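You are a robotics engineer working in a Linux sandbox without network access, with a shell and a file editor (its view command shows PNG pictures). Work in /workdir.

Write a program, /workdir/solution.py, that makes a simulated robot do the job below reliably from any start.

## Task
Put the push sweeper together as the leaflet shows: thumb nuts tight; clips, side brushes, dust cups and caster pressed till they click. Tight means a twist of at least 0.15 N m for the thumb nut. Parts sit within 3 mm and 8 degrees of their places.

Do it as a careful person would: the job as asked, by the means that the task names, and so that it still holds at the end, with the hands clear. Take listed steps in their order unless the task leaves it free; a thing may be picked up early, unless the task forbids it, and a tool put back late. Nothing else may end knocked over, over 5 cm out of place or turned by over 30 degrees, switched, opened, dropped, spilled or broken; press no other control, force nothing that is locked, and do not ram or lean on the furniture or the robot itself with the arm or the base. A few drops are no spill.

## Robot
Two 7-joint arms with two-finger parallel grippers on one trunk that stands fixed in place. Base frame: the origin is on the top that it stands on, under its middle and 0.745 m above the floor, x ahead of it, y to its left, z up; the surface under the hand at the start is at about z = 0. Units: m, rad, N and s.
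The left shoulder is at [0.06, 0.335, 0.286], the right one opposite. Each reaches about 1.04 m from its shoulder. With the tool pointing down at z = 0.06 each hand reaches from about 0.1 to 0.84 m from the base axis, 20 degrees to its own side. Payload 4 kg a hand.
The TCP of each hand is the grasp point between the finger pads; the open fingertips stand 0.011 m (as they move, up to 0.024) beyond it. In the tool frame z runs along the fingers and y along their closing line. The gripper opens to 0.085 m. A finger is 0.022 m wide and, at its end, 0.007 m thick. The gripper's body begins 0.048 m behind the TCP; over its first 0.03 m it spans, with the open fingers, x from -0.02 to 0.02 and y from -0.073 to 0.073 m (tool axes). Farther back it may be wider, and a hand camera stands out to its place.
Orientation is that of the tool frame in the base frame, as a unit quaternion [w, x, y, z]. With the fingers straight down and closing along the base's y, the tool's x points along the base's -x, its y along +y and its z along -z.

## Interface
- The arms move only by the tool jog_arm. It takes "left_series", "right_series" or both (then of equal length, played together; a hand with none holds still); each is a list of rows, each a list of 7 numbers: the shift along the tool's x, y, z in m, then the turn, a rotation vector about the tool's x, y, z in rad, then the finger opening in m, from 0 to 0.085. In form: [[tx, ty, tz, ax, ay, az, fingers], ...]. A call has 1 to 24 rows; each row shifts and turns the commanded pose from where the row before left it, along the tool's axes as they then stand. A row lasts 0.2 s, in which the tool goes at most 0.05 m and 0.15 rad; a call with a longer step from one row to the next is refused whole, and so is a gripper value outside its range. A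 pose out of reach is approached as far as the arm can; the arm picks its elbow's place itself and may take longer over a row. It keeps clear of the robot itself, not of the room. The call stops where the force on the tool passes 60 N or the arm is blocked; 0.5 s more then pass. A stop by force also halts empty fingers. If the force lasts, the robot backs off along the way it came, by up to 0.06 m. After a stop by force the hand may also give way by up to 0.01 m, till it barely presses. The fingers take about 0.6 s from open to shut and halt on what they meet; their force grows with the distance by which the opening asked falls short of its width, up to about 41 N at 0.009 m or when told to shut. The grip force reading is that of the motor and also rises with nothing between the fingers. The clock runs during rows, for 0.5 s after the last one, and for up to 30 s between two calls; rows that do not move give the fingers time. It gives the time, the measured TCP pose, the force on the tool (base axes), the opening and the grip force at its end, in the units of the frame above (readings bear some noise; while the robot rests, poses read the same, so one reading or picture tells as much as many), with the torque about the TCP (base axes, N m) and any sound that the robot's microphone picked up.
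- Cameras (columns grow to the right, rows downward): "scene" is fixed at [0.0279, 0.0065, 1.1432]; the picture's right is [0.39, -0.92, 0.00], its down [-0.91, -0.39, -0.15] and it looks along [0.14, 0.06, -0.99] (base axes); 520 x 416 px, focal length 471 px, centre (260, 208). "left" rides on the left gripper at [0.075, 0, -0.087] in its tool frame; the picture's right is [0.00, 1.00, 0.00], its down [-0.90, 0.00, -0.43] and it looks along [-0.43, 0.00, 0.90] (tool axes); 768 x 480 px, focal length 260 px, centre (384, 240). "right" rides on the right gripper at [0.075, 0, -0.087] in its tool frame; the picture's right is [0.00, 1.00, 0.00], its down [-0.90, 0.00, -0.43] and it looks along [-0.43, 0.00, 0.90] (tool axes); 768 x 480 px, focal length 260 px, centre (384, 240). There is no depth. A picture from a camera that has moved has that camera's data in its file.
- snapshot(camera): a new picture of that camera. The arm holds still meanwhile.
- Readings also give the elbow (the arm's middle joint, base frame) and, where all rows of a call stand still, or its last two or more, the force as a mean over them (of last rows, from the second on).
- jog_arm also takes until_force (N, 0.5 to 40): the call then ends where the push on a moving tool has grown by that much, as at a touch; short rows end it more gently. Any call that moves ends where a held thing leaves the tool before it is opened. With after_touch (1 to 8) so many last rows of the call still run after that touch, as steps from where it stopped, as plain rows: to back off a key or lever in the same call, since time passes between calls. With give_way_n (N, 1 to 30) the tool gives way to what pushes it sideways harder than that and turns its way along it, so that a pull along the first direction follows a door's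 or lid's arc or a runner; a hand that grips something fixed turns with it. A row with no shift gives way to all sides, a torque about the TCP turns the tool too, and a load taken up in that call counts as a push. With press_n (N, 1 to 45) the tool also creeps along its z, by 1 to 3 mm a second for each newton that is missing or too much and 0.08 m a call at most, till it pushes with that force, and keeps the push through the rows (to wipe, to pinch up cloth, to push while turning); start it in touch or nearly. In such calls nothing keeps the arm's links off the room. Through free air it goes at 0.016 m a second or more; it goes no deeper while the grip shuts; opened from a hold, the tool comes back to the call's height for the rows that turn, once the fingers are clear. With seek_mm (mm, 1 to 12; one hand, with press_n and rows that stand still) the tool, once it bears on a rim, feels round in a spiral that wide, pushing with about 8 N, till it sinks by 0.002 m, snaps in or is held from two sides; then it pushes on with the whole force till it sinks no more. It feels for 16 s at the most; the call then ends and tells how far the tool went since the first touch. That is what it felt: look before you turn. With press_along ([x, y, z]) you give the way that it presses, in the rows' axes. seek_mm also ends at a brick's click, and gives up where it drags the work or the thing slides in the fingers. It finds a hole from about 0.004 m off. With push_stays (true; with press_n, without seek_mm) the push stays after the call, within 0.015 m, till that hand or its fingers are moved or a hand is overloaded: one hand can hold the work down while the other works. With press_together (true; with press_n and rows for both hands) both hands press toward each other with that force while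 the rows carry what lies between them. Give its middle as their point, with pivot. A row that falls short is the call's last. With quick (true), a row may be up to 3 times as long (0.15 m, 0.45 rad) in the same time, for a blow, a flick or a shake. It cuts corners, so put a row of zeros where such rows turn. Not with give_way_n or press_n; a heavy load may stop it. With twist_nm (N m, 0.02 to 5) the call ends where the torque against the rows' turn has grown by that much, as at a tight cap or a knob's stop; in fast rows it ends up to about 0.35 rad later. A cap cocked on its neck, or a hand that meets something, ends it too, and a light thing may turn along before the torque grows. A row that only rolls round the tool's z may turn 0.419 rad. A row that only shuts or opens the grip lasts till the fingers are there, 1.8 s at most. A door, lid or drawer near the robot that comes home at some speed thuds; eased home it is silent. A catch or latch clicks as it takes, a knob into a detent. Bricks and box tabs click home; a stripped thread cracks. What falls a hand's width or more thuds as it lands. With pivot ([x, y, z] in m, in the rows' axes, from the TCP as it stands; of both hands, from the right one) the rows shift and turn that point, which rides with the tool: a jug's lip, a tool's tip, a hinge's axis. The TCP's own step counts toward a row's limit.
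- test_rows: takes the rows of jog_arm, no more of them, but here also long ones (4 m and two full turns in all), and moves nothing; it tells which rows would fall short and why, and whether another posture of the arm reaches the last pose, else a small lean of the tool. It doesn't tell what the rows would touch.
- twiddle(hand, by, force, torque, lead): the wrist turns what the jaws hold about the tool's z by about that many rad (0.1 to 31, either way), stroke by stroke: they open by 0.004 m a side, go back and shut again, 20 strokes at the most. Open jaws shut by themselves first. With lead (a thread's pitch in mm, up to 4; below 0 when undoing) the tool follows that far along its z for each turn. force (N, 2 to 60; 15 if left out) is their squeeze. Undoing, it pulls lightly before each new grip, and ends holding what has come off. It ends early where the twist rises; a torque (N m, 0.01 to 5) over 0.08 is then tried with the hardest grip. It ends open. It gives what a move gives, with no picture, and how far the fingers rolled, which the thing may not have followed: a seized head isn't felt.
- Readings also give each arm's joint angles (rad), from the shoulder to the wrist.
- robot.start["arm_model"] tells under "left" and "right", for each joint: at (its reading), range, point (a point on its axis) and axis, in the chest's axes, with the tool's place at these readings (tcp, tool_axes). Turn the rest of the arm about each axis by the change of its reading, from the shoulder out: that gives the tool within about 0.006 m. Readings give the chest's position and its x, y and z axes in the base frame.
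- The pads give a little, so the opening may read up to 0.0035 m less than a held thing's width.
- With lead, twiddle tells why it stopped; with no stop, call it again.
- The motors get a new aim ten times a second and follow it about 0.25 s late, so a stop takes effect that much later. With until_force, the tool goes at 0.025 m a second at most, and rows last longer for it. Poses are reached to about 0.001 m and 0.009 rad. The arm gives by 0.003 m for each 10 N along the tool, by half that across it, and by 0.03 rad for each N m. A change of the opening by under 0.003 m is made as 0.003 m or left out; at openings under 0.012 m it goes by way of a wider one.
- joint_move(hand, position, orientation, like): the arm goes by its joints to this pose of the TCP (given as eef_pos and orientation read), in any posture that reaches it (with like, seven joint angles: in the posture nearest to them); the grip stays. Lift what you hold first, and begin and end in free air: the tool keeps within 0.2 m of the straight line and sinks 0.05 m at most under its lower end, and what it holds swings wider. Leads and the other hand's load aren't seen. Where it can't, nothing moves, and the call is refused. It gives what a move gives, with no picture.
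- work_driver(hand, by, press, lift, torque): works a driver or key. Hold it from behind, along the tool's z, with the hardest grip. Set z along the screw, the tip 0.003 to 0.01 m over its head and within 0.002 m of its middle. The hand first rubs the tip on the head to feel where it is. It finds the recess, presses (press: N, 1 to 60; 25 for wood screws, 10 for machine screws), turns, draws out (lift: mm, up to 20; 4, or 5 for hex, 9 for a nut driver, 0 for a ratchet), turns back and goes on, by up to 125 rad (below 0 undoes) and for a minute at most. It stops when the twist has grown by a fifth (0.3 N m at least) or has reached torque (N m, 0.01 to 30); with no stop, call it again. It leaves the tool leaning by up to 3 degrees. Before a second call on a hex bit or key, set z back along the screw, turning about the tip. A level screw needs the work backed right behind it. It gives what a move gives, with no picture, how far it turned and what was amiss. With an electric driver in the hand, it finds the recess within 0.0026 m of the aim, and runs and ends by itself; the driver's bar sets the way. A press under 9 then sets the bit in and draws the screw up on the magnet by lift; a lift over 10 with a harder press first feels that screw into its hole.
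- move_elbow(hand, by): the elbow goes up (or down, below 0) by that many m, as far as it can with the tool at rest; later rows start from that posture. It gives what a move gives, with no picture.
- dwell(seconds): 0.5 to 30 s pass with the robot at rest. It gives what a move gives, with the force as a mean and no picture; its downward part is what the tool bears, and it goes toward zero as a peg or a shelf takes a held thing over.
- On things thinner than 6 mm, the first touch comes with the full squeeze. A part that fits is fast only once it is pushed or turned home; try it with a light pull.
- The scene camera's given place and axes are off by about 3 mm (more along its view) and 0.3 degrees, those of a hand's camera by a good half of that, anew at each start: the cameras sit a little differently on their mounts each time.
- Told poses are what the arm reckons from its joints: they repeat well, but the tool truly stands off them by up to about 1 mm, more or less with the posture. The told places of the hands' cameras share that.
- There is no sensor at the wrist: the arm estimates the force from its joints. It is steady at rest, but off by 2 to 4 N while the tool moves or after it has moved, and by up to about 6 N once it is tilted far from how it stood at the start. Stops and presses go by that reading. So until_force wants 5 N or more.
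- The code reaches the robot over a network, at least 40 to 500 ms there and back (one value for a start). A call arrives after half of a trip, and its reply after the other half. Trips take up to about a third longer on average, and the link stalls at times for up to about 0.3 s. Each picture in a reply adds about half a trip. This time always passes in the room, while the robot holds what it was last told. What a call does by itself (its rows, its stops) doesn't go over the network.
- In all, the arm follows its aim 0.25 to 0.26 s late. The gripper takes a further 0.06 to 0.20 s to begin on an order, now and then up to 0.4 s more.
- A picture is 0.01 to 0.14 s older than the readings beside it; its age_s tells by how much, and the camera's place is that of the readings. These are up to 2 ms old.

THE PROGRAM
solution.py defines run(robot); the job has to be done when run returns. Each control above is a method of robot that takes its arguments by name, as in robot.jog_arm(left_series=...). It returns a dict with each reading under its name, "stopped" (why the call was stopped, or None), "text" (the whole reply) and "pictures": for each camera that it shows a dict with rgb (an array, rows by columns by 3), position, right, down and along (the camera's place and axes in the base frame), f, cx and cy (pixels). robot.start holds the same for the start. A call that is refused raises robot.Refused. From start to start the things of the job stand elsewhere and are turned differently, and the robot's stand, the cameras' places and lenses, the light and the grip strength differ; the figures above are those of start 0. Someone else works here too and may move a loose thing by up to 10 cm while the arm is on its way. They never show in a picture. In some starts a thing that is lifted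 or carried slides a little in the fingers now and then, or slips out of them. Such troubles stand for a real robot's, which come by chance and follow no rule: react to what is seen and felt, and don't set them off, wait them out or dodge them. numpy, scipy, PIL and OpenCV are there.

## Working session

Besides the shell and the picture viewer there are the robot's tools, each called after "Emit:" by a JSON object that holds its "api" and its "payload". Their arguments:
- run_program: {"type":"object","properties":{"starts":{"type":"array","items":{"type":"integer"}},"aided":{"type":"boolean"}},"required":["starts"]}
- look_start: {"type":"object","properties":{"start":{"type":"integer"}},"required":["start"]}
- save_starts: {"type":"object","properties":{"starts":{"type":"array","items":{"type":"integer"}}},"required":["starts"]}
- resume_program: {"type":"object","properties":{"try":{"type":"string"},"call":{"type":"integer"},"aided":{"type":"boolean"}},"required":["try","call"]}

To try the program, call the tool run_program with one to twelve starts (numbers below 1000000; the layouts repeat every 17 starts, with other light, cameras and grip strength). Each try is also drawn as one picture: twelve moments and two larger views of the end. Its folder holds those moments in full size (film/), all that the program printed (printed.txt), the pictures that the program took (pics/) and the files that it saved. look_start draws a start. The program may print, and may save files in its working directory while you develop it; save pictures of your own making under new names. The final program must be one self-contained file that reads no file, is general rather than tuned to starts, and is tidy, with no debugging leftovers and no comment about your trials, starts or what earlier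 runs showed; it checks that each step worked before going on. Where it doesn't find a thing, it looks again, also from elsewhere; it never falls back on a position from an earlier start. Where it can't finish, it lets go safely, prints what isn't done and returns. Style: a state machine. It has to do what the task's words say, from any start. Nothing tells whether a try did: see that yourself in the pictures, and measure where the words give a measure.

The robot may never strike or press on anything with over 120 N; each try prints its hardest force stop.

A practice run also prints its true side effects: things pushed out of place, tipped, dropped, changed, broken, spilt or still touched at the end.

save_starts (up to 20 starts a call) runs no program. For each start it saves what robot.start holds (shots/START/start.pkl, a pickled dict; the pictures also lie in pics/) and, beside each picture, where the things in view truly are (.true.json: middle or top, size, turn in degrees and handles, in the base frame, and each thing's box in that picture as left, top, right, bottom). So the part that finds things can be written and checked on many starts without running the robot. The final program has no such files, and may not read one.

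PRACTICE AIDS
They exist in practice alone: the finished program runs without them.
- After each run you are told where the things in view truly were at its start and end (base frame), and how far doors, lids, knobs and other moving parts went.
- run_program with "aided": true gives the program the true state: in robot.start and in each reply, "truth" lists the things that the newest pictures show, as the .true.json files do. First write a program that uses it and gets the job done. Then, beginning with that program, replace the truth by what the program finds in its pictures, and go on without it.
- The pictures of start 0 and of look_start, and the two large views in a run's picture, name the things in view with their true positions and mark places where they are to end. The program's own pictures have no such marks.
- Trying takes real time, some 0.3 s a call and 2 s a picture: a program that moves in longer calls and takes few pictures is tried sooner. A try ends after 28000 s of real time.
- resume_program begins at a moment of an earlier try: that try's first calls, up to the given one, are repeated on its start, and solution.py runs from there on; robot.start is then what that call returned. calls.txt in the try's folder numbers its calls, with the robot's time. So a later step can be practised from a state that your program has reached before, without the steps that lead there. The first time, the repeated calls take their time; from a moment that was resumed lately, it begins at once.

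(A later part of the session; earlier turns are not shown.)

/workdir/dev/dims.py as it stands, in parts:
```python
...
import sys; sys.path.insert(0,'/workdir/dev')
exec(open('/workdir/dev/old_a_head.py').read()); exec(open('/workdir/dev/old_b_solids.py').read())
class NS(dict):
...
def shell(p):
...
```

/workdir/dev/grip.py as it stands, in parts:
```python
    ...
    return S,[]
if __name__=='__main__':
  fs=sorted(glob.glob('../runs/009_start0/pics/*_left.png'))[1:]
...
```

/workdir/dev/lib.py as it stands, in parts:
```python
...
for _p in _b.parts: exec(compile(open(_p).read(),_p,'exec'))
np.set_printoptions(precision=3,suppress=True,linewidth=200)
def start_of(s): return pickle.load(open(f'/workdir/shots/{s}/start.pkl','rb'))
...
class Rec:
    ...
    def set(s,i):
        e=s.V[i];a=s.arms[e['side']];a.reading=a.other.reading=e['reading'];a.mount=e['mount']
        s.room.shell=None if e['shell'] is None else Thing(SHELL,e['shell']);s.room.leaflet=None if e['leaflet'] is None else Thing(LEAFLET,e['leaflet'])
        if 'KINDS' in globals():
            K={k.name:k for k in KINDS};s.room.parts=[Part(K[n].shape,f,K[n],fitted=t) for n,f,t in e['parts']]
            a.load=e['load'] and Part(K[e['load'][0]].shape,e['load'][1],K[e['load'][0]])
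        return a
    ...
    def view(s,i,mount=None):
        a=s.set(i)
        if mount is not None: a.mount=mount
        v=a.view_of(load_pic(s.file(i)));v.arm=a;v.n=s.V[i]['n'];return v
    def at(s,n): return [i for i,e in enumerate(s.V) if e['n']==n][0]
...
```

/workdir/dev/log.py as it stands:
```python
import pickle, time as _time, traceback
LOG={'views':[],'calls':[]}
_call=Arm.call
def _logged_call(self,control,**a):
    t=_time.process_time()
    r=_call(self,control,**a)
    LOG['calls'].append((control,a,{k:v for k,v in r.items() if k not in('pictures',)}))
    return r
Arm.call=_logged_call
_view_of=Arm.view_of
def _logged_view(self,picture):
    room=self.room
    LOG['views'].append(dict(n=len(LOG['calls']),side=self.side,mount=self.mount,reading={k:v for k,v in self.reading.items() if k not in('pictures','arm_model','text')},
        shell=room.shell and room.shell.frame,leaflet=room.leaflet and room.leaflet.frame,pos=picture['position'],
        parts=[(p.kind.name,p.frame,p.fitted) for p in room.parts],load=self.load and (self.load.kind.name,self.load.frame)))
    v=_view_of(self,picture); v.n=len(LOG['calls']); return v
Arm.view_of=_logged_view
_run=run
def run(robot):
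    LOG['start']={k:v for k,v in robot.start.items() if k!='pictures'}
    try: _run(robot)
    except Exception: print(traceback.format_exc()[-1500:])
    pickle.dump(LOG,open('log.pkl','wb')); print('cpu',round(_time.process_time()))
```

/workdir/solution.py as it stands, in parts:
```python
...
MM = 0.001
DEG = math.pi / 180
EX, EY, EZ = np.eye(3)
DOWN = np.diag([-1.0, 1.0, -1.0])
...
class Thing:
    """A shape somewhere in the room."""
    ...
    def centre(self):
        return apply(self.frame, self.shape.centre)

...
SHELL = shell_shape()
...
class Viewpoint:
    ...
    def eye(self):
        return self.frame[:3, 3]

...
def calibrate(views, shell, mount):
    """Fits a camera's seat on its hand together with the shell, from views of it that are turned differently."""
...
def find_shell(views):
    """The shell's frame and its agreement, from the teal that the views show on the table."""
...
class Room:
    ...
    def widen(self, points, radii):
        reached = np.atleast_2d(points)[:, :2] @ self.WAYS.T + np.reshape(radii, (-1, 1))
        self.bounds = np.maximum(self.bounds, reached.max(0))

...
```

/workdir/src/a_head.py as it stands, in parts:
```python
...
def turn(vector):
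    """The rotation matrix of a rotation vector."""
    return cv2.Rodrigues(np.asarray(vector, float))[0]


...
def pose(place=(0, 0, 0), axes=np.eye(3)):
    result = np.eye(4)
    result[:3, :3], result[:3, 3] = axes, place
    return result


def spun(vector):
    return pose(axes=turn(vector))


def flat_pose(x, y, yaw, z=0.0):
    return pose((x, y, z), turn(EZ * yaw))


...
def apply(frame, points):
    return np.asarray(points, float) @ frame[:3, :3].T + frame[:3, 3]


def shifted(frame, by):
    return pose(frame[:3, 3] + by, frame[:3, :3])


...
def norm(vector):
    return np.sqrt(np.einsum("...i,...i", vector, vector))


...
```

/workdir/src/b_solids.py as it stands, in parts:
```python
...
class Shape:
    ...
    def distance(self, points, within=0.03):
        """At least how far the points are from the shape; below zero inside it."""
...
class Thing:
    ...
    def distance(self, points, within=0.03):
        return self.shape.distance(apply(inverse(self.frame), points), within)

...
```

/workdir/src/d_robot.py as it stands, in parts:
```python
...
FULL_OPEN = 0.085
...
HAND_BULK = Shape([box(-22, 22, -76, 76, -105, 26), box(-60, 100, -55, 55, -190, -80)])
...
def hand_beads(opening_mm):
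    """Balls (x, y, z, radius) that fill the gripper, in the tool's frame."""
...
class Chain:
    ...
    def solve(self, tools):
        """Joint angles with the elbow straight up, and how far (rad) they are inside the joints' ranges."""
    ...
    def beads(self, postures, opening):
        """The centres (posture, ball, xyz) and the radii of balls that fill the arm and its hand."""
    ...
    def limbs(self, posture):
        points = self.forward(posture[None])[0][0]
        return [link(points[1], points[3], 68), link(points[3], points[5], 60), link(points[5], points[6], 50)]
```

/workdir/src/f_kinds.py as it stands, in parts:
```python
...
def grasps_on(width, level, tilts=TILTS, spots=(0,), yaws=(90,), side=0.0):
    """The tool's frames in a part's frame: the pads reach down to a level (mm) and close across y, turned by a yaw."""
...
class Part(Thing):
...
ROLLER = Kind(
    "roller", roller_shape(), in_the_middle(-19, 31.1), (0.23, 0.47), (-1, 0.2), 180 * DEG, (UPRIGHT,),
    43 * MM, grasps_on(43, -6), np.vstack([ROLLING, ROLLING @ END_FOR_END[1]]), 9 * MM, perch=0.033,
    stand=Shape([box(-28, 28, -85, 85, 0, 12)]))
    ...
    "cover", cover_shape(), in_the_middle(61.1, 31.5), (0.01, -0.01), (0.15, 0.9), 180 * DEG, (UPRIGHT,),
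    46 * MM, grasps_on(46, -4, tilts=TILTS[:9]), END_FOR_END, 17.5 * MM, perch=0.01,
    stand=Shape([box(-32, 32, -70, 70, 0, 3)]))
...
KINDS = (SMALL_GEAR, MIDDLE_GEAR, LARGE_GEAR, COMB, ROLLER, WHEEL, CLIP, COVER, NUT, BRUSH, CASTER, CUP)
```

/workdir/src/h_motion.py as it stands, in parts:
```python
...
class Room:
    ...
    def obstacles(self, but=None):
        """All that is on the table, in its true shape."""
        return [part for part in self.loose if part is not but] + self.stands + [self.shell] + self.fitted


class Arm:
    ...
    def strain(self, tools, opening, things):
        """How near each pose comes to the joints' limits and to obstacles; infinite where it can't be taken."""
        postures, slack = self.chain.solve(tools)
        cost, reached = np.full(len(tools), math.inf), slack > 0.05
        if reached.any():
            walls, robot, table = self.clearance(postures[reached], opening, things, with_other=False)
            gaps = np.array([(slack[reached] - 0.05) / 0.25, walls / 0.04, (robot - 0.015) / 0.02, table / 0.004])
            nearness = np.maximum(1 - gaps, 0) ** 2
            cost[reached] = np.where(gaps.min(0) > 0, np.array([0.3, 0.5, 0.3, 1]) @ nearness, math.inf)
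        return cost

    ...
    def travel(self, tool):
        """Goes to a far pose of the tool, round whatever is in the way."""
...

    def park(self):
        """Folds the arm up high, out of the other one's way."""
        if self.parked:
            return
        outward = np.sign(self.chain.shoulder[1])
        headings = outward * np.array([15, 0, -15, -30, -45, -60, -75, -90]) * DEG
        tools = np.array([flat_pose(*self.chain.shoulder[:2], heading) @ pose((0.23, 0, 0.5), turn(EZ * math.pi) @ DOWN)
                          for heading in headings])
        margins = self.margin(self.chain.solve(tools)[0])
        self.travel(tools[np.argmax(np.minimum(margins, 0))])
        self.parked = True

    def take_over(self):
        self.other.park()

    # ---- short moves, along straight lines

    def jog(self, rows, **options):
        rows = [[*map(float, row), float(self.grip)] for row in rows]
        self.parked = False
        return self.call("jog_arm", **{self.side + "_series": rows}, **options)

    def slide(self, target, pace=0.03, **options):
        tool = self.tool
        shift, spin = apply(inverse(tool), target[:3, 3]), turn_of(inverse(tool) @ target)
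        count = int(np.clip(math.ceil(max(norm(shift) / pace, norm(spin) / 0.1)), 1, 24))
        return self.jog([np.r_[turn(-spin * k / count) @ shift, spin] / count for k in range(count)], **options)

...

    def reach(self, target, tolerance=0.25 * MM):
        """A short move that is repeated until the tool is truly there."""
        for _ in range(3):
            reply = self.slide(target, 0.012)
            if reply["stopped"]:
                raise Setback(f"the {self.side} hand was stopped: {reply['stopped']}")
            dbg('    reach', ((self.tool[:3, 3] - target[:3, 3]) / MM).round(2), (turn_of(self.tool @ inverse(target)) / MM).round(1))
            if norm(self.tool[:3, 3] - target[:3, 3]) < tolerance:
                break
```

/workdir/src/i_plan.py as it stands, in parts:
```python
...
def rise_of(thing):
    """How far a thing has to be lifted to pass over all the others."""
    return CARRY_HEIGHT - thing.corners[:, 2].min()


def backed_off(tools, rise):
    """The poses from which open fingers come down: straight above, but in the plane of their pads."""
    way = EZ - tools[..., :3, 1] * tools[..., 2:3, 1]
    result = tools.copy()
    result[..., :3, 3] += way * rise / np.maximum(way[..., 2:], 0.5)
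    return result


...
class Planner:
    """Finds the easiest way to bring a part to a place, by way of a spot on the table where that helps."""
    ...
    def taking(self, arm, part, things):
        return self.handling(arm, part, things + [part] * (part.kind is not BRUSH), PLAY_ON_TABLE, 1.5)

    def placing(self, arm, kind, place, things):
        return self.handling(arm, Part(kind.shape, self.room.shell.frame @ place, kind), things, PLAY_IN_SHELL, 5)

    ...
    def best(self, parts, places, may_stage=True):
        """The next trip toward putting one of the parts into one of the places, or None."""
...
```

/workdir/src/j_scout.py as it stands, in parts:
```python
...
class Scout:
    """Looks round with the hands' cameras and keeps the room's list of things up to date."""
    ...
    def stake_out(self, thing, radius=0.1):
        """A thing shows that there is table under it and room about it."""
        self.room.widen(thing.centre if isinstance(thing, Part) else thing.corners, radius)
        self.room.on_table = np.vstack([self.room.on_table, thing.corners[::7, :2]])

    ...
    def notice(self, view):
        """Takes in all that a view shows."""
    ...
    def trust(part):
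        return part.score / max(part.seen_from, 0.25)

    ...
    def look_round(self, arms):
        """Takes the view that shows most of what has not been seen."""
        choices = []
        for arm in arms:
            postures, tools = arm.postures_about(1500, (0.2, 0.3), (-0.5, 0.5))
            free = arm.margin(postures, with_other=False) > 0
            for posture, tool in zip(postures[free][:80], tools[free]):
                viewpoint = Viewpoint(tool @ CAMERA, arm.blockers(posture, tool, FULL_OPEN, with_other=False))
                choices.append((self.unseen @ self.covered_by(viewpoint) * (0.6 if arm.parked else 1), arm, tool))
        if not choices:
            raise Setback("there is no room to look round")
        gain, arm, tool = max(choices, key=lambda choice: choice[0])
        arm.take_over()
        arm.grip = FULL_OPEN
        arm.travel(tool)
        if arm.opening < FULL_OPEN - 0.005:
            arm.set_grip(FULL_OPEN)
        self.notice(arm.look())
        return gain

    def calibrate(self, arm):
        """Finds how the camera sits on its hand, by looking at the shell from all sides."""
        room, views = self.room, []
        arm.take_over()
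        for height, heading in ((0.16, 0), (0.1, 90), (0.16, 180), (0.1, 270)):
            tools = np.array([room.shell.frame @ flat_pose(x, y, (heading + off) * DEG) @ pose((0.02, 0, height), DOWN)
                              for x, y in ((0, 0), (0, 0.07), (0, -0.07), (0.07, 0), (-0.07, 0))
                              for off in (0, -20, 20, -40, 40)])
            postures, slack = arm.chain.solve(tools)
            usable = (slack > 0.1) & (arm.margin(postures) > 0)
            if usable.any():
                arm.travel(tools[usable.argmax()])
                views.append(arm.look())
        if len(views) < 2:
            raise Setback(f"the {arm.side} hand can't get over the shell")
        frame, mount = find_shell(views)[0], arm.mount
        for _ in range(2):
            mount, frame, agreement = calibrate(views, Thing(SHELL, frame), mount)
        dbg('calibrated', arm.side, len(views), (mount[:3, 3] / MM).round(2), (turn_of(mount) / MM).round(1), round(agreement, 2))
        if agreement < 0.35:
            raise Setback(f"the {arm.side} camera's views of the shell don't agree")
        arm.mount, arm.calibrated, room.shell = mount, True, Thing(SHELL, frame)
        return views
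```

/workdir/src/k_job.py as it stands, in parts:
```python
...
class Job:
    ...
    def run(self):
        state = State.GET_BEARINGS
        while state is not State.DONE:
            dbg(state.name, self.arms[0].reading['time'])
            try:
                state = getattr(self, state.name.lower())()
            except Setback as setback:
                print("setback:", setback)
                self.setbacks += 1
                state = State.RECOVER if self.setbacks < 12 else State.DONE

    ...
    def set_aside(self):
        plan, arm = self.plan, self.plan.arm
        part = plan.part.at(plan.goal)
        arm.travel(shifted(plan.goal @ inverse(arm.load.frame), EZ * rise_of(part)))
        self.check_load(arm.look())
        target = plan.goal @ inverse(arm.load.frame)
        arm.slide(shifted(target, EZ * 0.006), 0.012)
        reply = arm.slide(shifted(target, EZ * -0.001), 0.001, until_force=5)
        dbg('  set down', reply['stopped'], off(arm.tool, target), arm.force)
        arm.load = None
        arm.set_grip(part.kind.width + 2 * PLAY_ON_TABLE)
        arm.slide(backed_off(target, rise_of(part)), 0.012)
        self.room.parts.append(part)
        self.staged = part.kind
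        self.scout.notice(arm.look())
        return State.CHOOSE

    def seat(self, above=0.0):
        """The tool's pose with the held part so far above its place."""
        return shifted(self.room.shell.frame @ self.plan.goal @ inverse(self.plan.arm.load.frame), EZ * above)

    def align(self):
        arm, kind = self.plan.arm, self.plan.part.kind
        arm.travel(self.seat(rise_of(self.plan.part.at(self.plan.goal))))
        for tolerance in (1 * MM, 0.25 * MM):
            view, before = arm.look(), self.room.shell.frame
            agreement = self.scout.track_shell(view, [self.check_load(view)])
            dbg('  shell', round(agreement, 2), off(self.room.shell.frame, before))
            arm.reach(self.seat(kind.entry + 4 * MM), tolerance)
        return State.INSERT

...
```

```bash
cd /workdir && cat > dev/build.py <<'E'
import sys,glob,re
parts=sorted(glob.glob('/workdir/src/*.py'))
def source(extra=()):
    s=''.join(open(p).read() for p in parts)
    if not extra: s='\n'.join(l for l in s.split('\n') if not (l.strip().startswith('dbg(') or l.endswith('# dbg')));s=re.sub(r'\n{4,}','\n\n\n',s)
    return s+''.join('\n\n'+open('/workdir/dev/'+e).read() for e in extra)
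if __name__=='__main__': open('/workdir/solution.py','w').write(source(sys.argv[1:]))
E
python - <<'E'
p='/workdir/dev/log.py';s=open(p).read()
s=s.replace("LOG={'views':[],'calls':[]}","LOG={'views':[],'calls':[]}\nnp.set_printoptions(suppress=True,linewidth=200,precision=3)\ndef dbg(*a): print(f'[{len(LOG[\"calls\"])}]',*a)")
s=s.replace("parts=[(p.kind.name,p.frame,p.fitted) for p in room.parts]","parts=[(p.kind.name,p.frame,p.fitted,p.score,p.seen_from) for p in room.parts]")
open(p,'w').write(s)
p='/workdir/dev/lib.py';s=open(p).read()
s=s.replace("np.set_printoptions","def dbg(*a): print(*a)\nnp.set_printoptions",1)
s=s.replace("fitted=t) for n,f,t in e['parts']","*t) for n,f,*t in e['parts']")
open(p,'w').write(s)
E
cat > dev/t6.py <<'E'
from lib import *
def dbg(*a): pass
r=Rec(f'010_start{sys.argv[1]}');mounts={}
for side in ('left','right'):
    idx=[i for i,e in enumerate(r.V) if e['side']==side][4:];vs=[r.view(i) for i in idx];f,a=find_shell(vs);mounts[side],f,ag=calibrate(vs,Thing(SHELL,f),np.eye(4))
vs=[r.view(i,mounts[r.V[i]['side']]) for i in range(2,len(r.V))]
room=r.room;arms=list(r.arms.values());room.shell=Thing(SHELL,f)
for a in arms: room.widen(a.chain.shoulder,0.1)
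room.widen(np.zeros(3),0.2);room.widen(room.leaflet.corners,0)
sc=Scout(room,arms);sc.stake_out(room.shell);pl=Planner(room,arms)
for v in vs: sc.notice(v)
print([(p.kind.name,round(p.score,2)) for p in sorted(room.parts,key=lambda p:KINDS.index(p.kind))])
for kind in KINDS:
    places=list(kind.places);staged=False
    while places:
        parts=sorted((p for p in room.loose if p.kind is kind),key=lambda p:-Scout.trust(p))[:len(places)]
        t=time.time();plan=parts and pl.best(parts,places,not staged)
        if not plan: print(kind.name,'NONE');break
        T=plan.part.frame@plan.grasp;T2=(room.shell.frame if plan.place is not None else np.eye(4))@plan.goal@plan.grasp
        print(kind.name,plan.arm.side,round(plan.cost,2),plan.part.centre[:2],'lean',round(math.acos(-T[2,2])/DEG),round(math.acos(max(-1,min(1,-T2[2,2])))/DEG),'STAGE' if plan.place is None else '',round(time.time()-t,1))
        room.parts.remove(plan.part);p=plan.part.at(plan.goal);p.fitted=plan.place is not None;room.parts.append(p)
        places=[q for q in places if q is not plan.place];staged=plan.place is None
E
cd dev && (python t6.py 15 > /tmp/a15 2>&1 & python t6.py 6 > /tmp/a6 2>&1; wait; cat /tmp/a15 /tmp/a6)
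```

```text
  notice ['clip0.94', 'side 0.92', 'middl0.79', 'large0.78', 'large0.70', 'comb0.66', 'dust 0.94', 'cover0.76', 'thumb0.89', 'caste0.65']
  notice ['middl0.80', 'large0.73', 'clip0.89', 'side 0.83', 'middl0.73', 'rolle0.60', 'dust 0.80', 'wheel0.42', 'small0.76', 'thumb0.71']
  notice ['side 0.87', 'comb0.71', 'large0.71']
  notice ['cover0.85', 'small0.75', 'large0.73', 'side 0.73', 'side 0.70', 'caste0.40', 'caste0.39']
  notice ['middl0.82']
  notice ['thumb0.87', 'small0.75', 'large0.72', 'small0.72']
  notice ['middl0.80']
  notice []
  notice ['dust 0.89', 'rolle0.82', 'large0.70', 'small0.64', 'thumb0.43']
  notice ['dust 0.88', 'large0.64', 'thumb0.62', 'caste0.50', 'caste0.43', 'small0.38']
  notice ['thumb0.77', 'side 0.75', 'large0.70', 'comb0.69', 'cover0.57', 'wheel0.41', 'small0.70', 'caste0.39']
  notice ['cover0.77', 'middl0.75']
  notice ['side 0.76', 'middl0.67', 'cover0.52', 'caste0.63']
[('small gear', np.float64(0.38)), ('small gear', np.float64(0.7)), ('middle gear', np.float32(0.75)), ('middle gear', np.float32(0.67)), ('large gear', np.float32(0.64)), ('large gear', np.float32(0.7)), ('comb', np.float32(0.69)), ('roller', np.float32(0.82)), ('wheel', np.float64(0.42)), ('wheel', np.float64(0.41)), ('clip', np.float32(0.94)), ('clip', np.float32(0.89)), ('cover', np.float64(0.57)), ('cover', np.float64(0.77)), ('cover', np.float64(0.52)), ('thumb nut', np.float64(0.71)), ('thumb nut', np.float64(0.62)), ('thumb nut', np.float64(0.77)), ('side brush', np.float32(0.7)), ('side brush', np.float32(0.76)), ('caster', np.float64(0.5)), ('caster', np.float64(0.63)), ('dust cup', np.float64(0.8)), ('dust cup', np.float64(0.88))]
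small gear right 0.37 [ 0.257 -0.55 ] lean 0 0  0.7
small gear NONE
middle gear left 0.8 [ 0.15  -0.264] lean 10 10  1.9
middle gear right 2.81 [ 0.016 -0.42 ] lean 30 30  5.4
large gear right 0.07 [0.233 0.103] lean 0 0  2.5
large gear right 0.14 [ 0.338 -0.471] lean 0 0  1.0
comb left 0.0 [0.299 0.059] lean 0 0  0.2
roller NONE
wheel right 0.54 [ 0.45  -0.617] lean 0 0  0.2
wheel NONE
clip right 1.35 [ 0.558 -0.496] lean 20 20  0.3
clip NONE
cover right 1.01 [ 0.447 -0.251] lean 10 10  0.3
thumb nut right 0.05 [0.216 0.011] lean 0 0  2.7
thumb nut right 0.14 [ 0.553 -0.584] lean 0 0  1.2
side brush right 0.0 [0.368 0.033] lean 0 0  2.6
side brush right 0.06 [ 0.292 -0.622] lean 0 0  0.8
caster right 3.72 [0.398 0.123] lean 30 60 STAGE 3.1
caster left 0.1 [0.4  0.05] lean 0 0  1.0
dust cup left 0.99 [ 0.107 -0.082] lean 20 20  0.3
dust cup right 1.48 [ 0.021 -0.669] lean 10 10 STAGE 0.2
dust cup left 0.0 [ 0.34 -0.01] lean 0 0  0.2
  notice ['clip0.81', 'rolle0.78', 'middl0.74', 'large0.68', 'large0.68', 'side 0.61', 'middl0.49', 'cover0.80', 'wheel0.58', 'wheel0.53', 'thumb0.70', 'caste0.57', 'caste0.48', 'caste0.44']
  notice ['cover0.83', 'side 0.85', 'clip0.85', 'comb0.44', 'dust 0.70', 'caste0.55', 'caste0.53']
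  notice ['middl0.76', 'large0.71', 'dust 0.81']
  notice ['dust 0.80', 'middl0.74', 'thumb0.72', 'clip0.74', 'cover0.48', 'small0.63', 'caste0.50']
  notice ['cover0.77', 'middl0.62']
  notice ['dust 0.77', 'middl0.71', 'middl0.69', 'side 0.68', 'caste0.36']
  notice ['middl0.72', 'large0.63', 'cover0.65']
  notice ['large0.86']
  notice ['middl0.82', 'rolle0.75', 'clip0.38', 'wheel0.77', 'small0.80', 'thumb0.65', 'caste0.42']
  notice ['side 0.95', 'dust 0.93', 'comb0.91', 'clip0.88', 'caste0.45', 'caste0.40']
  notice ['dust 0.87', 'middl0.86', 'small0.81', 'comb0.80', 'cover0.82', 'caste0.65', 'thumb0.44']
  notice ['cover0.93', 'middl0.80']
  notice ['middl0.80', 'large0.79', 'side 0.78']
  notice ['middl0.87', 'cover0.81']
[('small gear', np.float64(0.63)), ('small gear', np.float64(0.81)), ('middle gear', np.float32(0.8)), ('middle gear', np.float32(0.87)), ('large gear', np.float32(0.68)), ('large gear', np.float32(0.79)), ('comb', np.float32(0.8)), ('roller', np.float32(0.75)), ('wheel', np.float64(0.58)), ('wheel', np.float64(0.77)), ('clip', np.float32(0.74)), ('clip', np.float64(0.38)), ('clip', np.float32(0.88)), ('cover', np.float64(0.81)), ('thumb nut', np.float64(0.72)), ('side brush', np.float32(0.95)), ('side brush', np.float32(0.78)), ('caster', np.float64(0.48)), ('caster', np.float64(0.44)), ('caster', np.float64(0.42)), ('caster', np.float64(0.45)), ('caster', np.float64(0.65)), ('dust cup', np.float64(0.81)), ('dust cup', np.float64(0.87))]
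small gear right 0.22 [ 0.526 -0.251] lean 0 0  2.1
small gear left 0.29 [0.253 0.082] lean 0 0  1.3
middle gear right 0.2 [ 0.424 -0.258] lean 0 0  2.4
middle gear left 2.26 [ 0.125 -0.272] lean 30 30  4.9
large gear right 0.15 [ 0.526 -0.511] lean 0 0  2.3
large gear left 0.38 [ 0.048 -0.182] lean 10 10  1.2
comb right 0.35 [0.073 0.156] lean 10 10  0.2
roller right 6.14 [ 0.534 -0.171] lean 45 48  1.0
wheel right 0.15 [ 0.611 -0.246] lean 0 0  0.3
wheel right 0.74 [ 0.643 -0.282] lean 30 0  0.2
clip right 0.31 [ 0.492 -0.371] lean 0 0  0.4
clip right 0.47 [-0.005  0.187] lean 10 10  0.2
cover left 1.02 [ 0.369 -0.019] lean 10 10  0.3
thumb nut right 0.04 [ 0.565 -0.423] lean 0 0  3.0
thumb nut NONE
side brush right 0.09 [ 0.334 -0.426] lean 0 0  2.6
side brush right 0.11 [0.224 0.255] lean 0 0  1.4
caster NONE
dust cup left 2.05 [ 0.183 -0.419] lean 20 20 STAGE 2.3
dust cup left 0.47 [ 0.44 -0.27] lean 0 0  0.2
dust cup right 2.64 [0.109 0.063] lean 30 30 STAGE 1.7
dust cup left 0.75 [ 0.44 -0.27] lean 0 0  0.1
```

```bash
cd /workdir/dev && python - <<'E'
s=open('t6.py').read()
s=s.replace("def dbg(*a): pass","import lib;lib.dbg=lambda *a:None")
s=s.replace("print([(p.kind.name,round(p.score,2))","0 and print([(p.kind.name,round(p.score,2))")
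s=s.replace("        if not plan: print(kind.name,'NONE');break","""        if not plan or plan.cost>3:
            for p in parts: print('   take',p.centre,round(p.score,2),[pl.taking(a,p,room.obstacles(but=p)).min().round(2) for a in arms])
            for q in places: print('   place',[pl.placing(a,kind,q,room.obstacles()).min().round(2) for a in arms])
        if not plan: print(kind.name,'NONE');break""")
s=s.replace("        print(kind.name,plan.arm","        if plan.cost>3: print(kind.name,plan.arm")
s+='''
p=Part(ROLLER.shape,room.shell.frame@ROLLER.places[0],ROLLER)
b=hand_beads(47)
for sp,a in zip(ROLLING,range(-50,51,10)):
    T=p.frame@sp@ROLLER.grasps[0];c=apply(T,b[:,:3])
    print(a,[round((t.distance(c)-b[:,3]).min()*1000,1) for t in [room.shell]+[q for q in room.fitted if q.kind is COMB]],end='; ')
'''
open('t6.py','w').write(s)
E
(python t6.py 15 > /tmp/a15 2>&1 & python t6.py 6 > /tmp/a6 2>&1; wait; cat /tmp/a15 /tmp/a6 | sed 's/np.float64//g')
```

```text
   take [-0.121  0.114  0.011] 0.38 [(inf), (inf)]
   place [(0.32), (0.33)]
small gear NONE
   take [ 0.439 -0.506  0.033] 0.82 [(0.99), (0.0)]
   place [(inf), (inf)]
roller NONE
   take [ 0.459 -0.673  0.015] 0.42 [(inf), (inf)]
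   place [(inf), (0.61)]
wheel NONE
   take [0.563 0.058 0.008] 0.94 [(inf), (inf)]
   place [(0.12), (1.6)]
clip NONE
   take [0.398 0.123 0.011] 0.63 [(0.9), (0.83)]
   place [(0.0), (0.76)]
caster right 3.72 [0.398 0.123] lean 30 60 STAGE 3.6
-50 [(-17.3), (9.6)]; -40 [(-13.9), (5.7)]; -30 [(-12.2), (3.4)]; -20 [(-6.8), (1.3)]; -10 [(0.8), (-2.5)]; 0 [(5.2), (-3.8)]; 10 [(7.4), (-6.9)]; 20 [(11.4), (-6.4)]; 30 [(6.2), (-9.6)]; 40 [(3.0), (-10.9)]; 50 [(-0.1), (-10.6)];    take [ 0.534 -0.171  0.033] 0.75 [(0.1), (0.12)]
   place [(inf), (5.03)]
roller right 6.14 [ 0.534 -0.171] lean 45 48  1.9
   place [(0.05), (0.04)]
thumb nut NONE
   take [0.214 0.105 0.011] 0.65 [(inf), (inf)]
   place [(0.02), (0.48)]
caster NONE
-50 [(-17.3), (9.6)]; -40 [(-13.9), (5.7)]; -30 [(-12.2), (3.4)]; -20 [(-6.8), (1.3)]; -10 [(0.8), (-2.5)]; 0 [(5.2), (-3.8)]; 10 [(7.4), (-6.9)]; 20 [(11.4), (-6.4)]; 30 [(6.2), (-9.6)]; 40 [(3.0), (-10.9)]; 50 [(-0.1), (-10.6)]; 
```

```bash
cd /workdir && sed -i 's/43 \* MM, grasps_on(43, -6), /43 * MM, grasps_on(43, -5, TILTS[:7], (-30, 30)), /' src/f_kinds.py && cd dev && cat > t7.py <<'E'
from lib import *
shell=Thing(SHELL,np.eye(4));fit_=[Thing(k.shape,p) for k in KINDS[:4] for p in k.places]
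b=hand_beads(47)
for spot in (20,30,40,56):
  g=grasps_on(43,-5,(0,),(spot,))[0];print(spot,end=': ')
  for a in range(-40,11,5):
    T=ROLLER.places[0]@spun(EY*a*DEG)@g;c=apply(T,b[:,:3])
    print(a,round(min((t.distance(c)-b[:,3]).min() for t in [shell]+fit_)*1000,1),end='; ')
  print()
# best clearance for each kind's upright grasp
done=[]
for k in KINDS:
  b=hand_beads(round(k.width/MM+4))
  for p in k.places:
    r=[]
    for g in k.grasps:
      if g[2,2]<-0.999: r.append(max((min((t.distance(apply(p@s@g,b[:,:3]))-b[:,3]).min() for t in [shell]+done)*1000).round(1) for s in k.spins))
    print(k.name,np.array(r),end=' | ');done.append(Thing(k.shape,p))
E
python t7.py
```

```text
20: -40 -4.1; -35 -4.4; -30 -0.9; -25 -1.3; -20 1.2; -15 -0.3; -10 -2.3; -5 -3.1; 0 -3.8; 5 -4.6; 10 -7.1; 
30: -40 -0.1; -35 1.2; -30 1.7; -25 3.0; -20 2.3; -15 -0.3; -10 -2.3; -5 -3.1; 0 -3.8; 5 -4.6; 10 -6.9; 
40: -40 0.5; -35 2.4; -30 3.0; -25 3.0; -20 2.3; -15 -0.3; -10 -2.3; -5 -3.1; 0 -3.8; 5 -4.6; 10 -7.1; 
56: -40 0.5; -35 2.4; -30 3.0; -25 3.0; -20 2.3; -15 1.8; -10 -0.5; -5 -1.2; 0 -1.2; 5 -1.1; 10 -1.2; 
small gear [4.5] | small gear [4.5] | middle gear [4.] | middle gear [4.] | large gear [6.] | large gear [6.] | comb [12.] | roller [2.3 2.3] | wheel [2.9 2.9] | wheel [2.9 2.9] | clip [2.5] | clip [2.5] | cover [0.3] | thumb nut [3.3] | thumb nut [3.3] | side brush [4.8] | side brush [4.8] | caster [5.1] | dust cup [-4.1  1.4  1.4 -4.1] | dust cup [ 1.4 -4.1 -4.1  1.4] | 
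```

```bash
cd /workdir && sed -i 's/grasps_on(46, -4, tilts=TILTS\[:9\])/grasps_on(46, -2, TILTS[:9])/' src/f_kinds.py && python dev/build.py log.py && python -c "import ast;ast.parse(open('solution.py').read())"
```

```text
(no output)
```

Emit:
{"api": "run_program", "payload": {"starts": [0]}}

```text
start 0: the program ran to its end; ended at 364 s after 123 calls; force stops 0; side effects: none; picture: runs/011_start0/film.png
truly, at the start (base frame, m): sweeper shell middle [0.304, 0.04, 0.023], turned -90.0 degrees; small gear middle [0.125, 0.071, 0.01], turned -119.0 degrees; middle gear middle [0.416, 0.458, 0.01], turned -157.0 degrees; large gear middle [0.341, 0.417, 0.019], turned -75.0 degrees; sweeper wheel middle [0.453, -0.277, 0.033], turned -88.0 degrees; small gear middle [0.233, -0.191, 0.01], turned -22.0 degrees; middle gear middle [0.286, -0.309, 0.01], turned 62.0 degrees; large gear middle [0.146, -0.079, 0.019], turned 55.0 degrees; sweeper wheel middle [0.454, -0.33, 0.033], turned -88.0 degrees; brush roller middle [0.45, -0.171, 0.033], turned -88.0 degrees; lint comb middle [0.196, 0.271, 0.019], turned -149.0 degrees; gear cover middle [0.452, 0.047, 0.013], turned -96.0 degrees; axle clip middle [0.156, 0.366, 0.008], turned 148.0 degrees; dust cup middle [0.454, 0.384, 0.017], turned -166.0 degrees; thumb nut middle [0.21, 0.35, 0.008], turned 87.0 degrees; side brush middle [0.22, 0.547, 0.009], turned 124.0 degrees
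truly, at the end (base frame, m): sweeper shell middle [0.304, 0.04, 0.023], turned -90.0 degrees; small gear middle [0.309, -0.049, 0.021], turned 73.0 degrees; middle gear middle [0.333, 0.116, 0.021], turned -151.0 degrees; large gear middle [0.341, 0.417, 0.019], turned -75.0 degrees; sweeper wheel middle [0.453, -0.277, 0.033], turned -88.0 degrees; small gear middle [0.324, 0.086, 0.03], turned -177.0 degrees; middle gear middle [0.286, -0.309, 0.01], turned 62.0 degrees; large gear middle [0.146, -0.079, 0.019], turned 55.0 degrees; sweeper wheel middle [0.454, -0.33, 0.033], turned -88.0 degrees; brush roller middle [0.45, -0.171, 0.033], turned -88.0 degrees; lint comb middle [0.196, 0.271, 0.019], turned -149.0 degrees; gear cover middle [0.452, 0.047, 0.013], turned -96.0 degrees; axle clip middle [0.156, 0.366, 0.008], turned 148.0 degrees; dust cup middle [0.454, 0.384, 0.017], turned -166.0 degrees; thumb nut middle [0.21, 0.35, 0.008], turned 87.0 degrees; side brush middle [0.22, 0.547, 0.009], turned 124.0 degrees
 0.06  0.31] [1.4 7.5 4.3]
[93]     reach [ 0.84  0.66 -0.89] [-1.7 -2.8  2.8]
[93] INSERT 290.0
[94]   down at [-0.06  0.06  0.21] F [-0.8  2.   3.8] []
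[95] CHECK 294.8
[99]   shell 0.81 [0.03 0.08 0.04] [ 0.  -0.  -0.1]
[99]   placed 0.87 [ 0.11 -0.03  0.91] [ 0.4 -0.1 -0.3]
[99] CHOOSE 300.1
[99] PLAN middle gear left 0.19 [ 0.028 -0.076  0.011] [ 0.287 -0.309  0.01 ] tilt 0
[99] PICK 300.1
setback: the left arm finds no free way
[99] RECOVER 300.1
[103]   notice ['thumb0.67', 'caste0.53']
[103] CHOOSE 306.0
[103] PLAN middle gear left 0.19 [ 0.028 -0.076  0.011] [ 0.287 -0.309  0.01 ] tilt 0
[103] PICK 306.0
setback: the left arm finds no free way
[103] RECOVER 306.0
[107]   notice ['cover0.70', 'thumb0.68', 'caste0.58']
[107] CHOOSE 314.4
[107] PLAN middle gear left 0.19 [ 0.028 -0.076  0.011] [ 0.287 -0.309  0.01 ] tilt 0
[107] PICK 314.4
setback: the left arm finds no free way
[107] RECOVER 314.4
[111]   notice ['thumb0.69', 'small0.50']
[111] CHOOSE 322.8
[111] PLAN middle gear left 0.19 [ 0.028 -0.076  0.011] [ 0.287 -0.309  0.01 ] tilt 0
[111] PICK 322.8
setback: the left arm finds no free way
[111] RECOVER 322.8
[113]   notice ['thumb0.68', 'caste0.53']
[113] CHOOSE 329.2
[113] PLAN middle gear left 0.19 [ 0.028 -0.076  0.011] [ 0.287 -0.309  0.01 ] tilt 0
[113] PICK 329.2
setback: the left arm finds no free way
[113] RECOVER 329.2
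[115]   notice ['thumb0.68', 'caste0.51']
[115] CHOOSE 334.7
[115] PLAN middle gear left 0.19 [ 0.028 -0.076  0.011] [ 0.287 -0.309  0.01 ] tilt 0
[115] PICK 334.7
setback: the left arm finds no free way
[115] RECOVER 334.7
[117]   notice ['thumb0.68', 'caste0.54']
[117] CHOOSE 341.7
[117] PLAN middle gear left 0.19 [ 0.028 -0.076  0.011] [ 0.287 -0.309  0.01 ] tilt 0
[117] PICK 341.7
setback: the left arm finds no free way
[117] RECOVER 341.7
[119]   notice ['thumb0.68', 'caste0.55', 'small0.37']
[119] CHOOSE 348.7
[119] PLAN middle gear left 0.19 [ 0.028 -0.076  0.011] [ 0.287 -0.309  0.01 ] tilt 0
[119] PICK 348.7
setback: the left arm finds no free way
[119] RECOVER 348.7
[121]   notice ['thumb0.69', 'small0.50', 'small0.36']
[121] CHOOSE 356.8
[121] PLAN middle gear left 0.19 [ 0.028 -0.076  0.011] [ 0.287 -0.309  0.01 ] tilt 0
[121] PICK 356.8
setback: the left arm finds no free way
[121] RECOVER 356.8
[123]   notice ['thumb0.69', 'small0.49']
[123] CHOOSE 364.2
[123] PLAN middle gear left 0.19 [ 0.028 -0.076  0.011] [ 0.287 -0.309  0.01 ] tilt 0
[123] PICK 364.2
setback: the left arm finds no free way
cpu 129
```

```bash
cd /workdir && head -90 runs/011_start0/printed.txt | sed 's/np.float[0-9]*//g' | cut -c1-260
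```

```text
[0] GET_BEARINGS 0.0
[2] SURVEY 3.6
[11] calibrated left 4 [-1.92 -0.96 -0.38] [ 1.  -0.9  4.5] 0.88
[11]   notice ['comb0.68', 'dust 0.91', 'dust 0.89', 'wheel0.42', 'thumb0.86', 'small0.81', 'caste0.46']
[11]   notice ['small0.82']
[11]   notice ['small0.85', 'thumb0.84', 'small0.83', 'dust 0.80', 'comb0.79', 'middl0.85', 'clip0.83', 'clip0.80', 'thumb0.87', 'caste0.59']
[11]   notice ['small0.82']
[13]   notice ['clip0.94', 'small0.86', 'dust 0.83', 'thumb0.82', 'side 0.86', 'large0.84', 'rolle0.69', 'cover0.53', 'wheel0.64', 'caste0.39', 'caste0.35']
[15]   notice ['clip0.84', 'dust 0.81', 'thumb0.79', 'middl0.87', 'large0.85', 'comb0.77', 'cover0.73', 'caste0.60', 'caste0.39']
[18]   notice ['clip0.90', 'thumb0.88', 'comb0.86', 'side 0.85', 'caste0.38', 'caste0.38']
[29] calibrated right 4 [ 1.33  0.44 -1.61] [-1.7 -5.8 12.5] 0.85
[29]   notice ['dust 0.91', 'wheel0.51', 'thumb0.83', 'small0.75']
[29]   notice ['small0.80']
[29]   notice ['thumb0.84', 'small0.81', 'dust 0.81', 'comb0.78', 'thumb0.74', 'clip0.82', 'clip0.79', 'caste0.56', 'caste0.40']
[29]   notice ['small0.83']
[31]   notice ['side 0.83', 'middl0.88', 'wheel0.42']
[33]   notice ['side 0.95', 'clip0.93', 'wheel0.56', 'thumb0.79', 'caste0.53', 'small0.35']
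[35]   notice ['wheel0.60', 'wheel0.57', 'caste0.36']
[35] [('small gear', (0.81)), ('small gear', (0.83)), ('small gear', (0.35)), ('middle gear', (0.87)), ('middle gear', (0.88)), ('large gear', (0.84)), ('large gear', (0.85)), ('comb', (0.78)), ('roller', (0.69)), ('wheel', (0.42)), ('wheel', (0.6)), ('wheel',
[35] CHOOSE 157.4
[35] PLAN small gear left 0.24 [0.006 0.09  0.011] [ 0.231 -0.19   0.01 ] tilt 0
[35] PICK 157.4
[40]   notice ['side 0.83', 'middl0.77', 'clip0.92', 'dust 0.56', 'small0.83', 'thumb0.69']
[40]   seen 0.83 [ 3.85 -0.98 -0.  ] [0.  0.  0.3]
[42]   close 0.83 [-0.16 -0.2  -0.  ] [ 0.  -0.   0.1]
[43]   down None [ 0.17  0.34 -0.52] [0.1 0.3 0.1] [-1.   0.6  0.6]
[44]   width 13.6 40.2 [-0.9  0.5  0.4]
[45]   load 0.81 [ 0.17 -0.23  0.04] [-0.2 -0.2 -0.8] 13.6
[46] ALIGN 186.6
setback: the left arm was stopped: stopped (left hand): the held thing left the tool; the commanded pose is now the measured one
[47] RECOVER 195.6
[51]   notice ['thumb0.89', 'comb0.84', 'dust 0.86', 'cover0.43', 'caste0.66']
[51] CHOOSE 199.6
[51] PLAN small gear right 0.57 [ 0.006 -0.09   0.011] [0.125 0.073 0.01 ] tilt 10
[51] PICK 199.6
[56]   notice ['thumb0.85', 'comb0.78', 'small0.76', 'caste0.58', 'thumb0.45', 'thumb0.35']
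[56]   seen 0.76 [ 0.06 -2.3  -0.  ] [-0. -0. -0.]
[58]   close 0.76 [-0.08 -0.09  0.01] [-0. -0. -0.]
[59]   down None [ 0.28 -0.19 -0.02] [0.1 0.  0.3] [ 1.4 -1.7  0.6]
[60]   width 13.6 40.4 [ 1.3 -1.8  0.8]
[61]   load 0.74 [ 0.07 -0.31  0.04] [-0.4 -0.2 -0.5] 13.6
[62] ALIGN 231.2
[64]   load 0.78 [ 0.29  0.19 -0.13] [0.  0.4 0.1] 13.6
[64]   shell 0.83 [ 0.89 -0.02  0.63] [ 0.3  0.  -0.1]
[65]     reach [-0.06 -0.05  0.39] [-1.6 -5.1 -1.1]
[66]   load 0.83 [-0.16  0.07 -0.17] [0.1 0.1 0.1] 13.6
[66]   shell 0.81 [-0.18  0.03 -0.08] [-0.  0. -0.]
[67]     reach [ 0.38 -0.09 -0.62] [-3.9  0.4 -0. ]
[68]     reach [0.08 0.01 0.68] [5.6 2.3 6.8]
[69]     reach [ 0.48  0.31 -0.12] [-3.8 -1.5 -2. ]
[69] INSERT 245.7
[70]   down at [-0.13  0.51  0.48] F [ 1.  -0.3  0.2] ["stopped in row 21 (right hand): the force on the tool changed by as much as was asked; the commanded pose now lies on the row's line, as far along as the tool got"]
[71] CHECK 250.5
[75]   shell 0.84 [-0.16  0.37 -0.06] [-0.  -0.1 -0.1]
[75]   placed 0.81 [-0.24 -0.13  0.68] [ 0.  0. -1.]
[75] CHOOSE 255.6
setback: no grasp on the small gear can be reached
[75] RECOVER 255.6
[75] CHOOSE 255.6
[75] PLAN middle gear left 0.17 [0.028 0.076 0.011] [0.418 0.46  0.01 ] tilt 0
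[75] PICK 255.6
[80]   notice ['dust 0.93', 'middl0.87', 'large0.73', 'caste0.68', 'thumb0.55']
[80]   seen 0.87 [-0.62  0.24  0.  ] [ 0.  -0.   1.3]
[82]   close 0.84 [-0.37 -0.25  0.05] [-0. -0. -0.]
[83]   down None [-0.01 -0.57 -0.97] [-0.2 -0.  -0.2] [-0.1  1.8  0.9]
[84]   width 13.2 41.4 [0.2 1.5 1.6]
[85]   load 0.73 [-0.17 -0.43 -0.15] [-0.3 -0.2 -2. ] 13.2
[86] ALIGN 281.2
[88]   load 0.74 [-0.01 -0.24  0.04] [ 0.  -0.6 -0.2] 13.2
[88]   shell 0.8 [-0.21  0.43 -0.33] [-0.2 -0.   0.5]
[89]     reach [ 0.59  0.18 -0.22] [4.5 0.2 3.3]
[90]   load 0.74 [ 0.36 -0.12 -0.3 ] [-0.  -0.1 -0.1] 13.2
[90]   shell 0.8 [-0.03 -0.07  0.12] [-0.  0.  0.]
[91]     reach [-0.26 -0.84  0.21] [-3.  -4.5 -5.6]
[92]     reach [-0.36  0.06  0.31] [1.4 7.5 4.3]
[93]     reach [ 0.84  0.66 -0.89] [-1.7 -2.8  2.8]
[93] INSERT 290.0
[94]   down at [-0.06  0.06  0.21] F [-0.8  2.   3.8] []
[95] CHECK 294.8
[99]   shell 0.81 [0.03 0.08 0.04] [ 0.  -0.  -0.1]
[99]   placed 0.87 [ 0.11 -0.03  0.91] [ 0.4 -0.1 -0.3]
[99] CHOOSE 300.1
[99] PLAN middle gear left 0.19 [ 0.028 -0.076  0.011] [ 0.287 -0.309  0.01 ] tilt 0
[99] PICK 300.1
setback: the left arm finds no free way
[99] RECOVER 300.1
[103]   notice ['thumb0.67', 'caste0.53']
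[103] CHOOSE 306.0
[103] PLAN middle gear left 0.19 [ 0.028 -0.076  0.011] [ 0.287 -0.309  0.01 ] tilt 0
[103] PICK 306.0
```

```bash
cd /workdir && python - <<'E'
p='src/h_motion.py';s=open(p).read()
a=s.index("    def park(self):");b=s.index("    # ---- short moves")
s=s[:a]+'''    def park(self, tools=()):
        """Folds the arm up high, out of the way of the other one and of these poses of its tool."""
        postures = self.other.chain.solve(np.reshape(tools, (-1, 4, 4)))[0] if len(tools) else self.other.posture[None]
        if len(tools) > 1:
            postures = np.linspace(postures[0], postures[-1], 7)
        centres, radii = self.other.chain.beads(postures, FULL_OPEN)

        def room_left(posture, tool):
            bulk = self.chain.limbs(posture) + [Thing(HAND_BULK, tool)]
            return min((thing.distance(centres.reshape(-1, 3), 0.2).reshape(len(postures), -1) - radii).min()
                       for thing in bulk)

        if self.parked and room_left(self.posture, self.tool) > 0.05:
            return
        headings = np.sign(self.chain.shoulder[1]) * np.arange(-165, 166, 15) * DEG
        spots = np.array([flat_pose(*self.chain.shoulder[:2], heading) @ pose((0.23, 0, 0.5), turn(EZ * math.pi) @ DOWN)
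                          for heading in headings])
        stands = self.chain.solve(spots)[0]
        merits = [10 * min(margin, 0) + min(room_left(posture, tool), 0.12) - 0.01 * abs(heading - 0.3 * headings[-1] / 3)
                  for margin, posture, tool, heading in zip(self.margin(stands), stands, spots, headings)]
        self.travel(spots[np.argmax(merits)])
        self.parked = True

'''+s[b:]
a=s.index("    def reach(self")
s=s[:a].rstrip()+'\n'
s=s.replace("cost[reached] = np.where(gaps.min(0) > 0, np.array([0.3, 0.5, 0.3, 1]) @ nearness, math.inf)\n        return cost","cost[reached] = np.where(gaps.min(0) > 0, np.array([0.3, 0.5, 0.3, 1]) @ nearness, math.inf)\n        return cost + 0.4 * norm((tools[:, :3, 3] - self.chain.shoulder)[:, :2]) ** 2")
open(p,'w').write(s)
p='src/j_scout.py';s=open(p).read()
s=s.replace("        arm.take_over()\n        arm.grip","        arm.other.park([tool])\n        arm.grip")
s=s.replace("        arm.take_over()\n        for height","        for height")
s=s.replace("(arm.margin(postures) > 0)\n            if usable.any():\n","(arm.margin(postures, with_other=False) > 0)\n            if usable.any():\n                arm.other.park([tools[usable.argmax()]])\n")
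open(p,'w').write(s)
p='src/k_job.py';s=open(p).read()
s=s.replace("""        arm.take_over()
        arm.grip = FULL_OPEN
        arm.travel(backed_off(part.frame @ plan.grasp, rise_of(part)))""","""        hover = backed_off(part.frame @ plan.grasp, rise_of(part))
        goal = plan.goal if plan.place is None else room.shell.frame @ plan.goal
        arm.other.park([hover, shifted(goal @ plan.grasp, EZ * 0.05)])
        arm.grip = FULL_OPEN
        arm.travel(hover)""")
s=s.replace("""        for tolerance in (1 * MM, 0.25 * MM):""","""        for pace in (0.012, 0.002):""")
s=s.replace("arm.reach(self.seat(kind.entry + 4 * MM), tolerance)","arm.slide(self.seat(kind.entry + 4 * MM), pace)")
s=s.replace("self.setbacks < 12","self.setbacks < 25")
s=s.replace("""            arm.load = None
            if arm.tool""","""            if arm.load and self.plan.place is not None:  # dbg
                self.open_places[arm.load.kind] = [p for p in self.open_places[arm.load.kind] if p is not self.plan.place]  # dbg
            arm.load = None
            if arm.tool""")
open(p,'w').write(s)
E
python dev/build.py log.py
```

```text
(no output)
```

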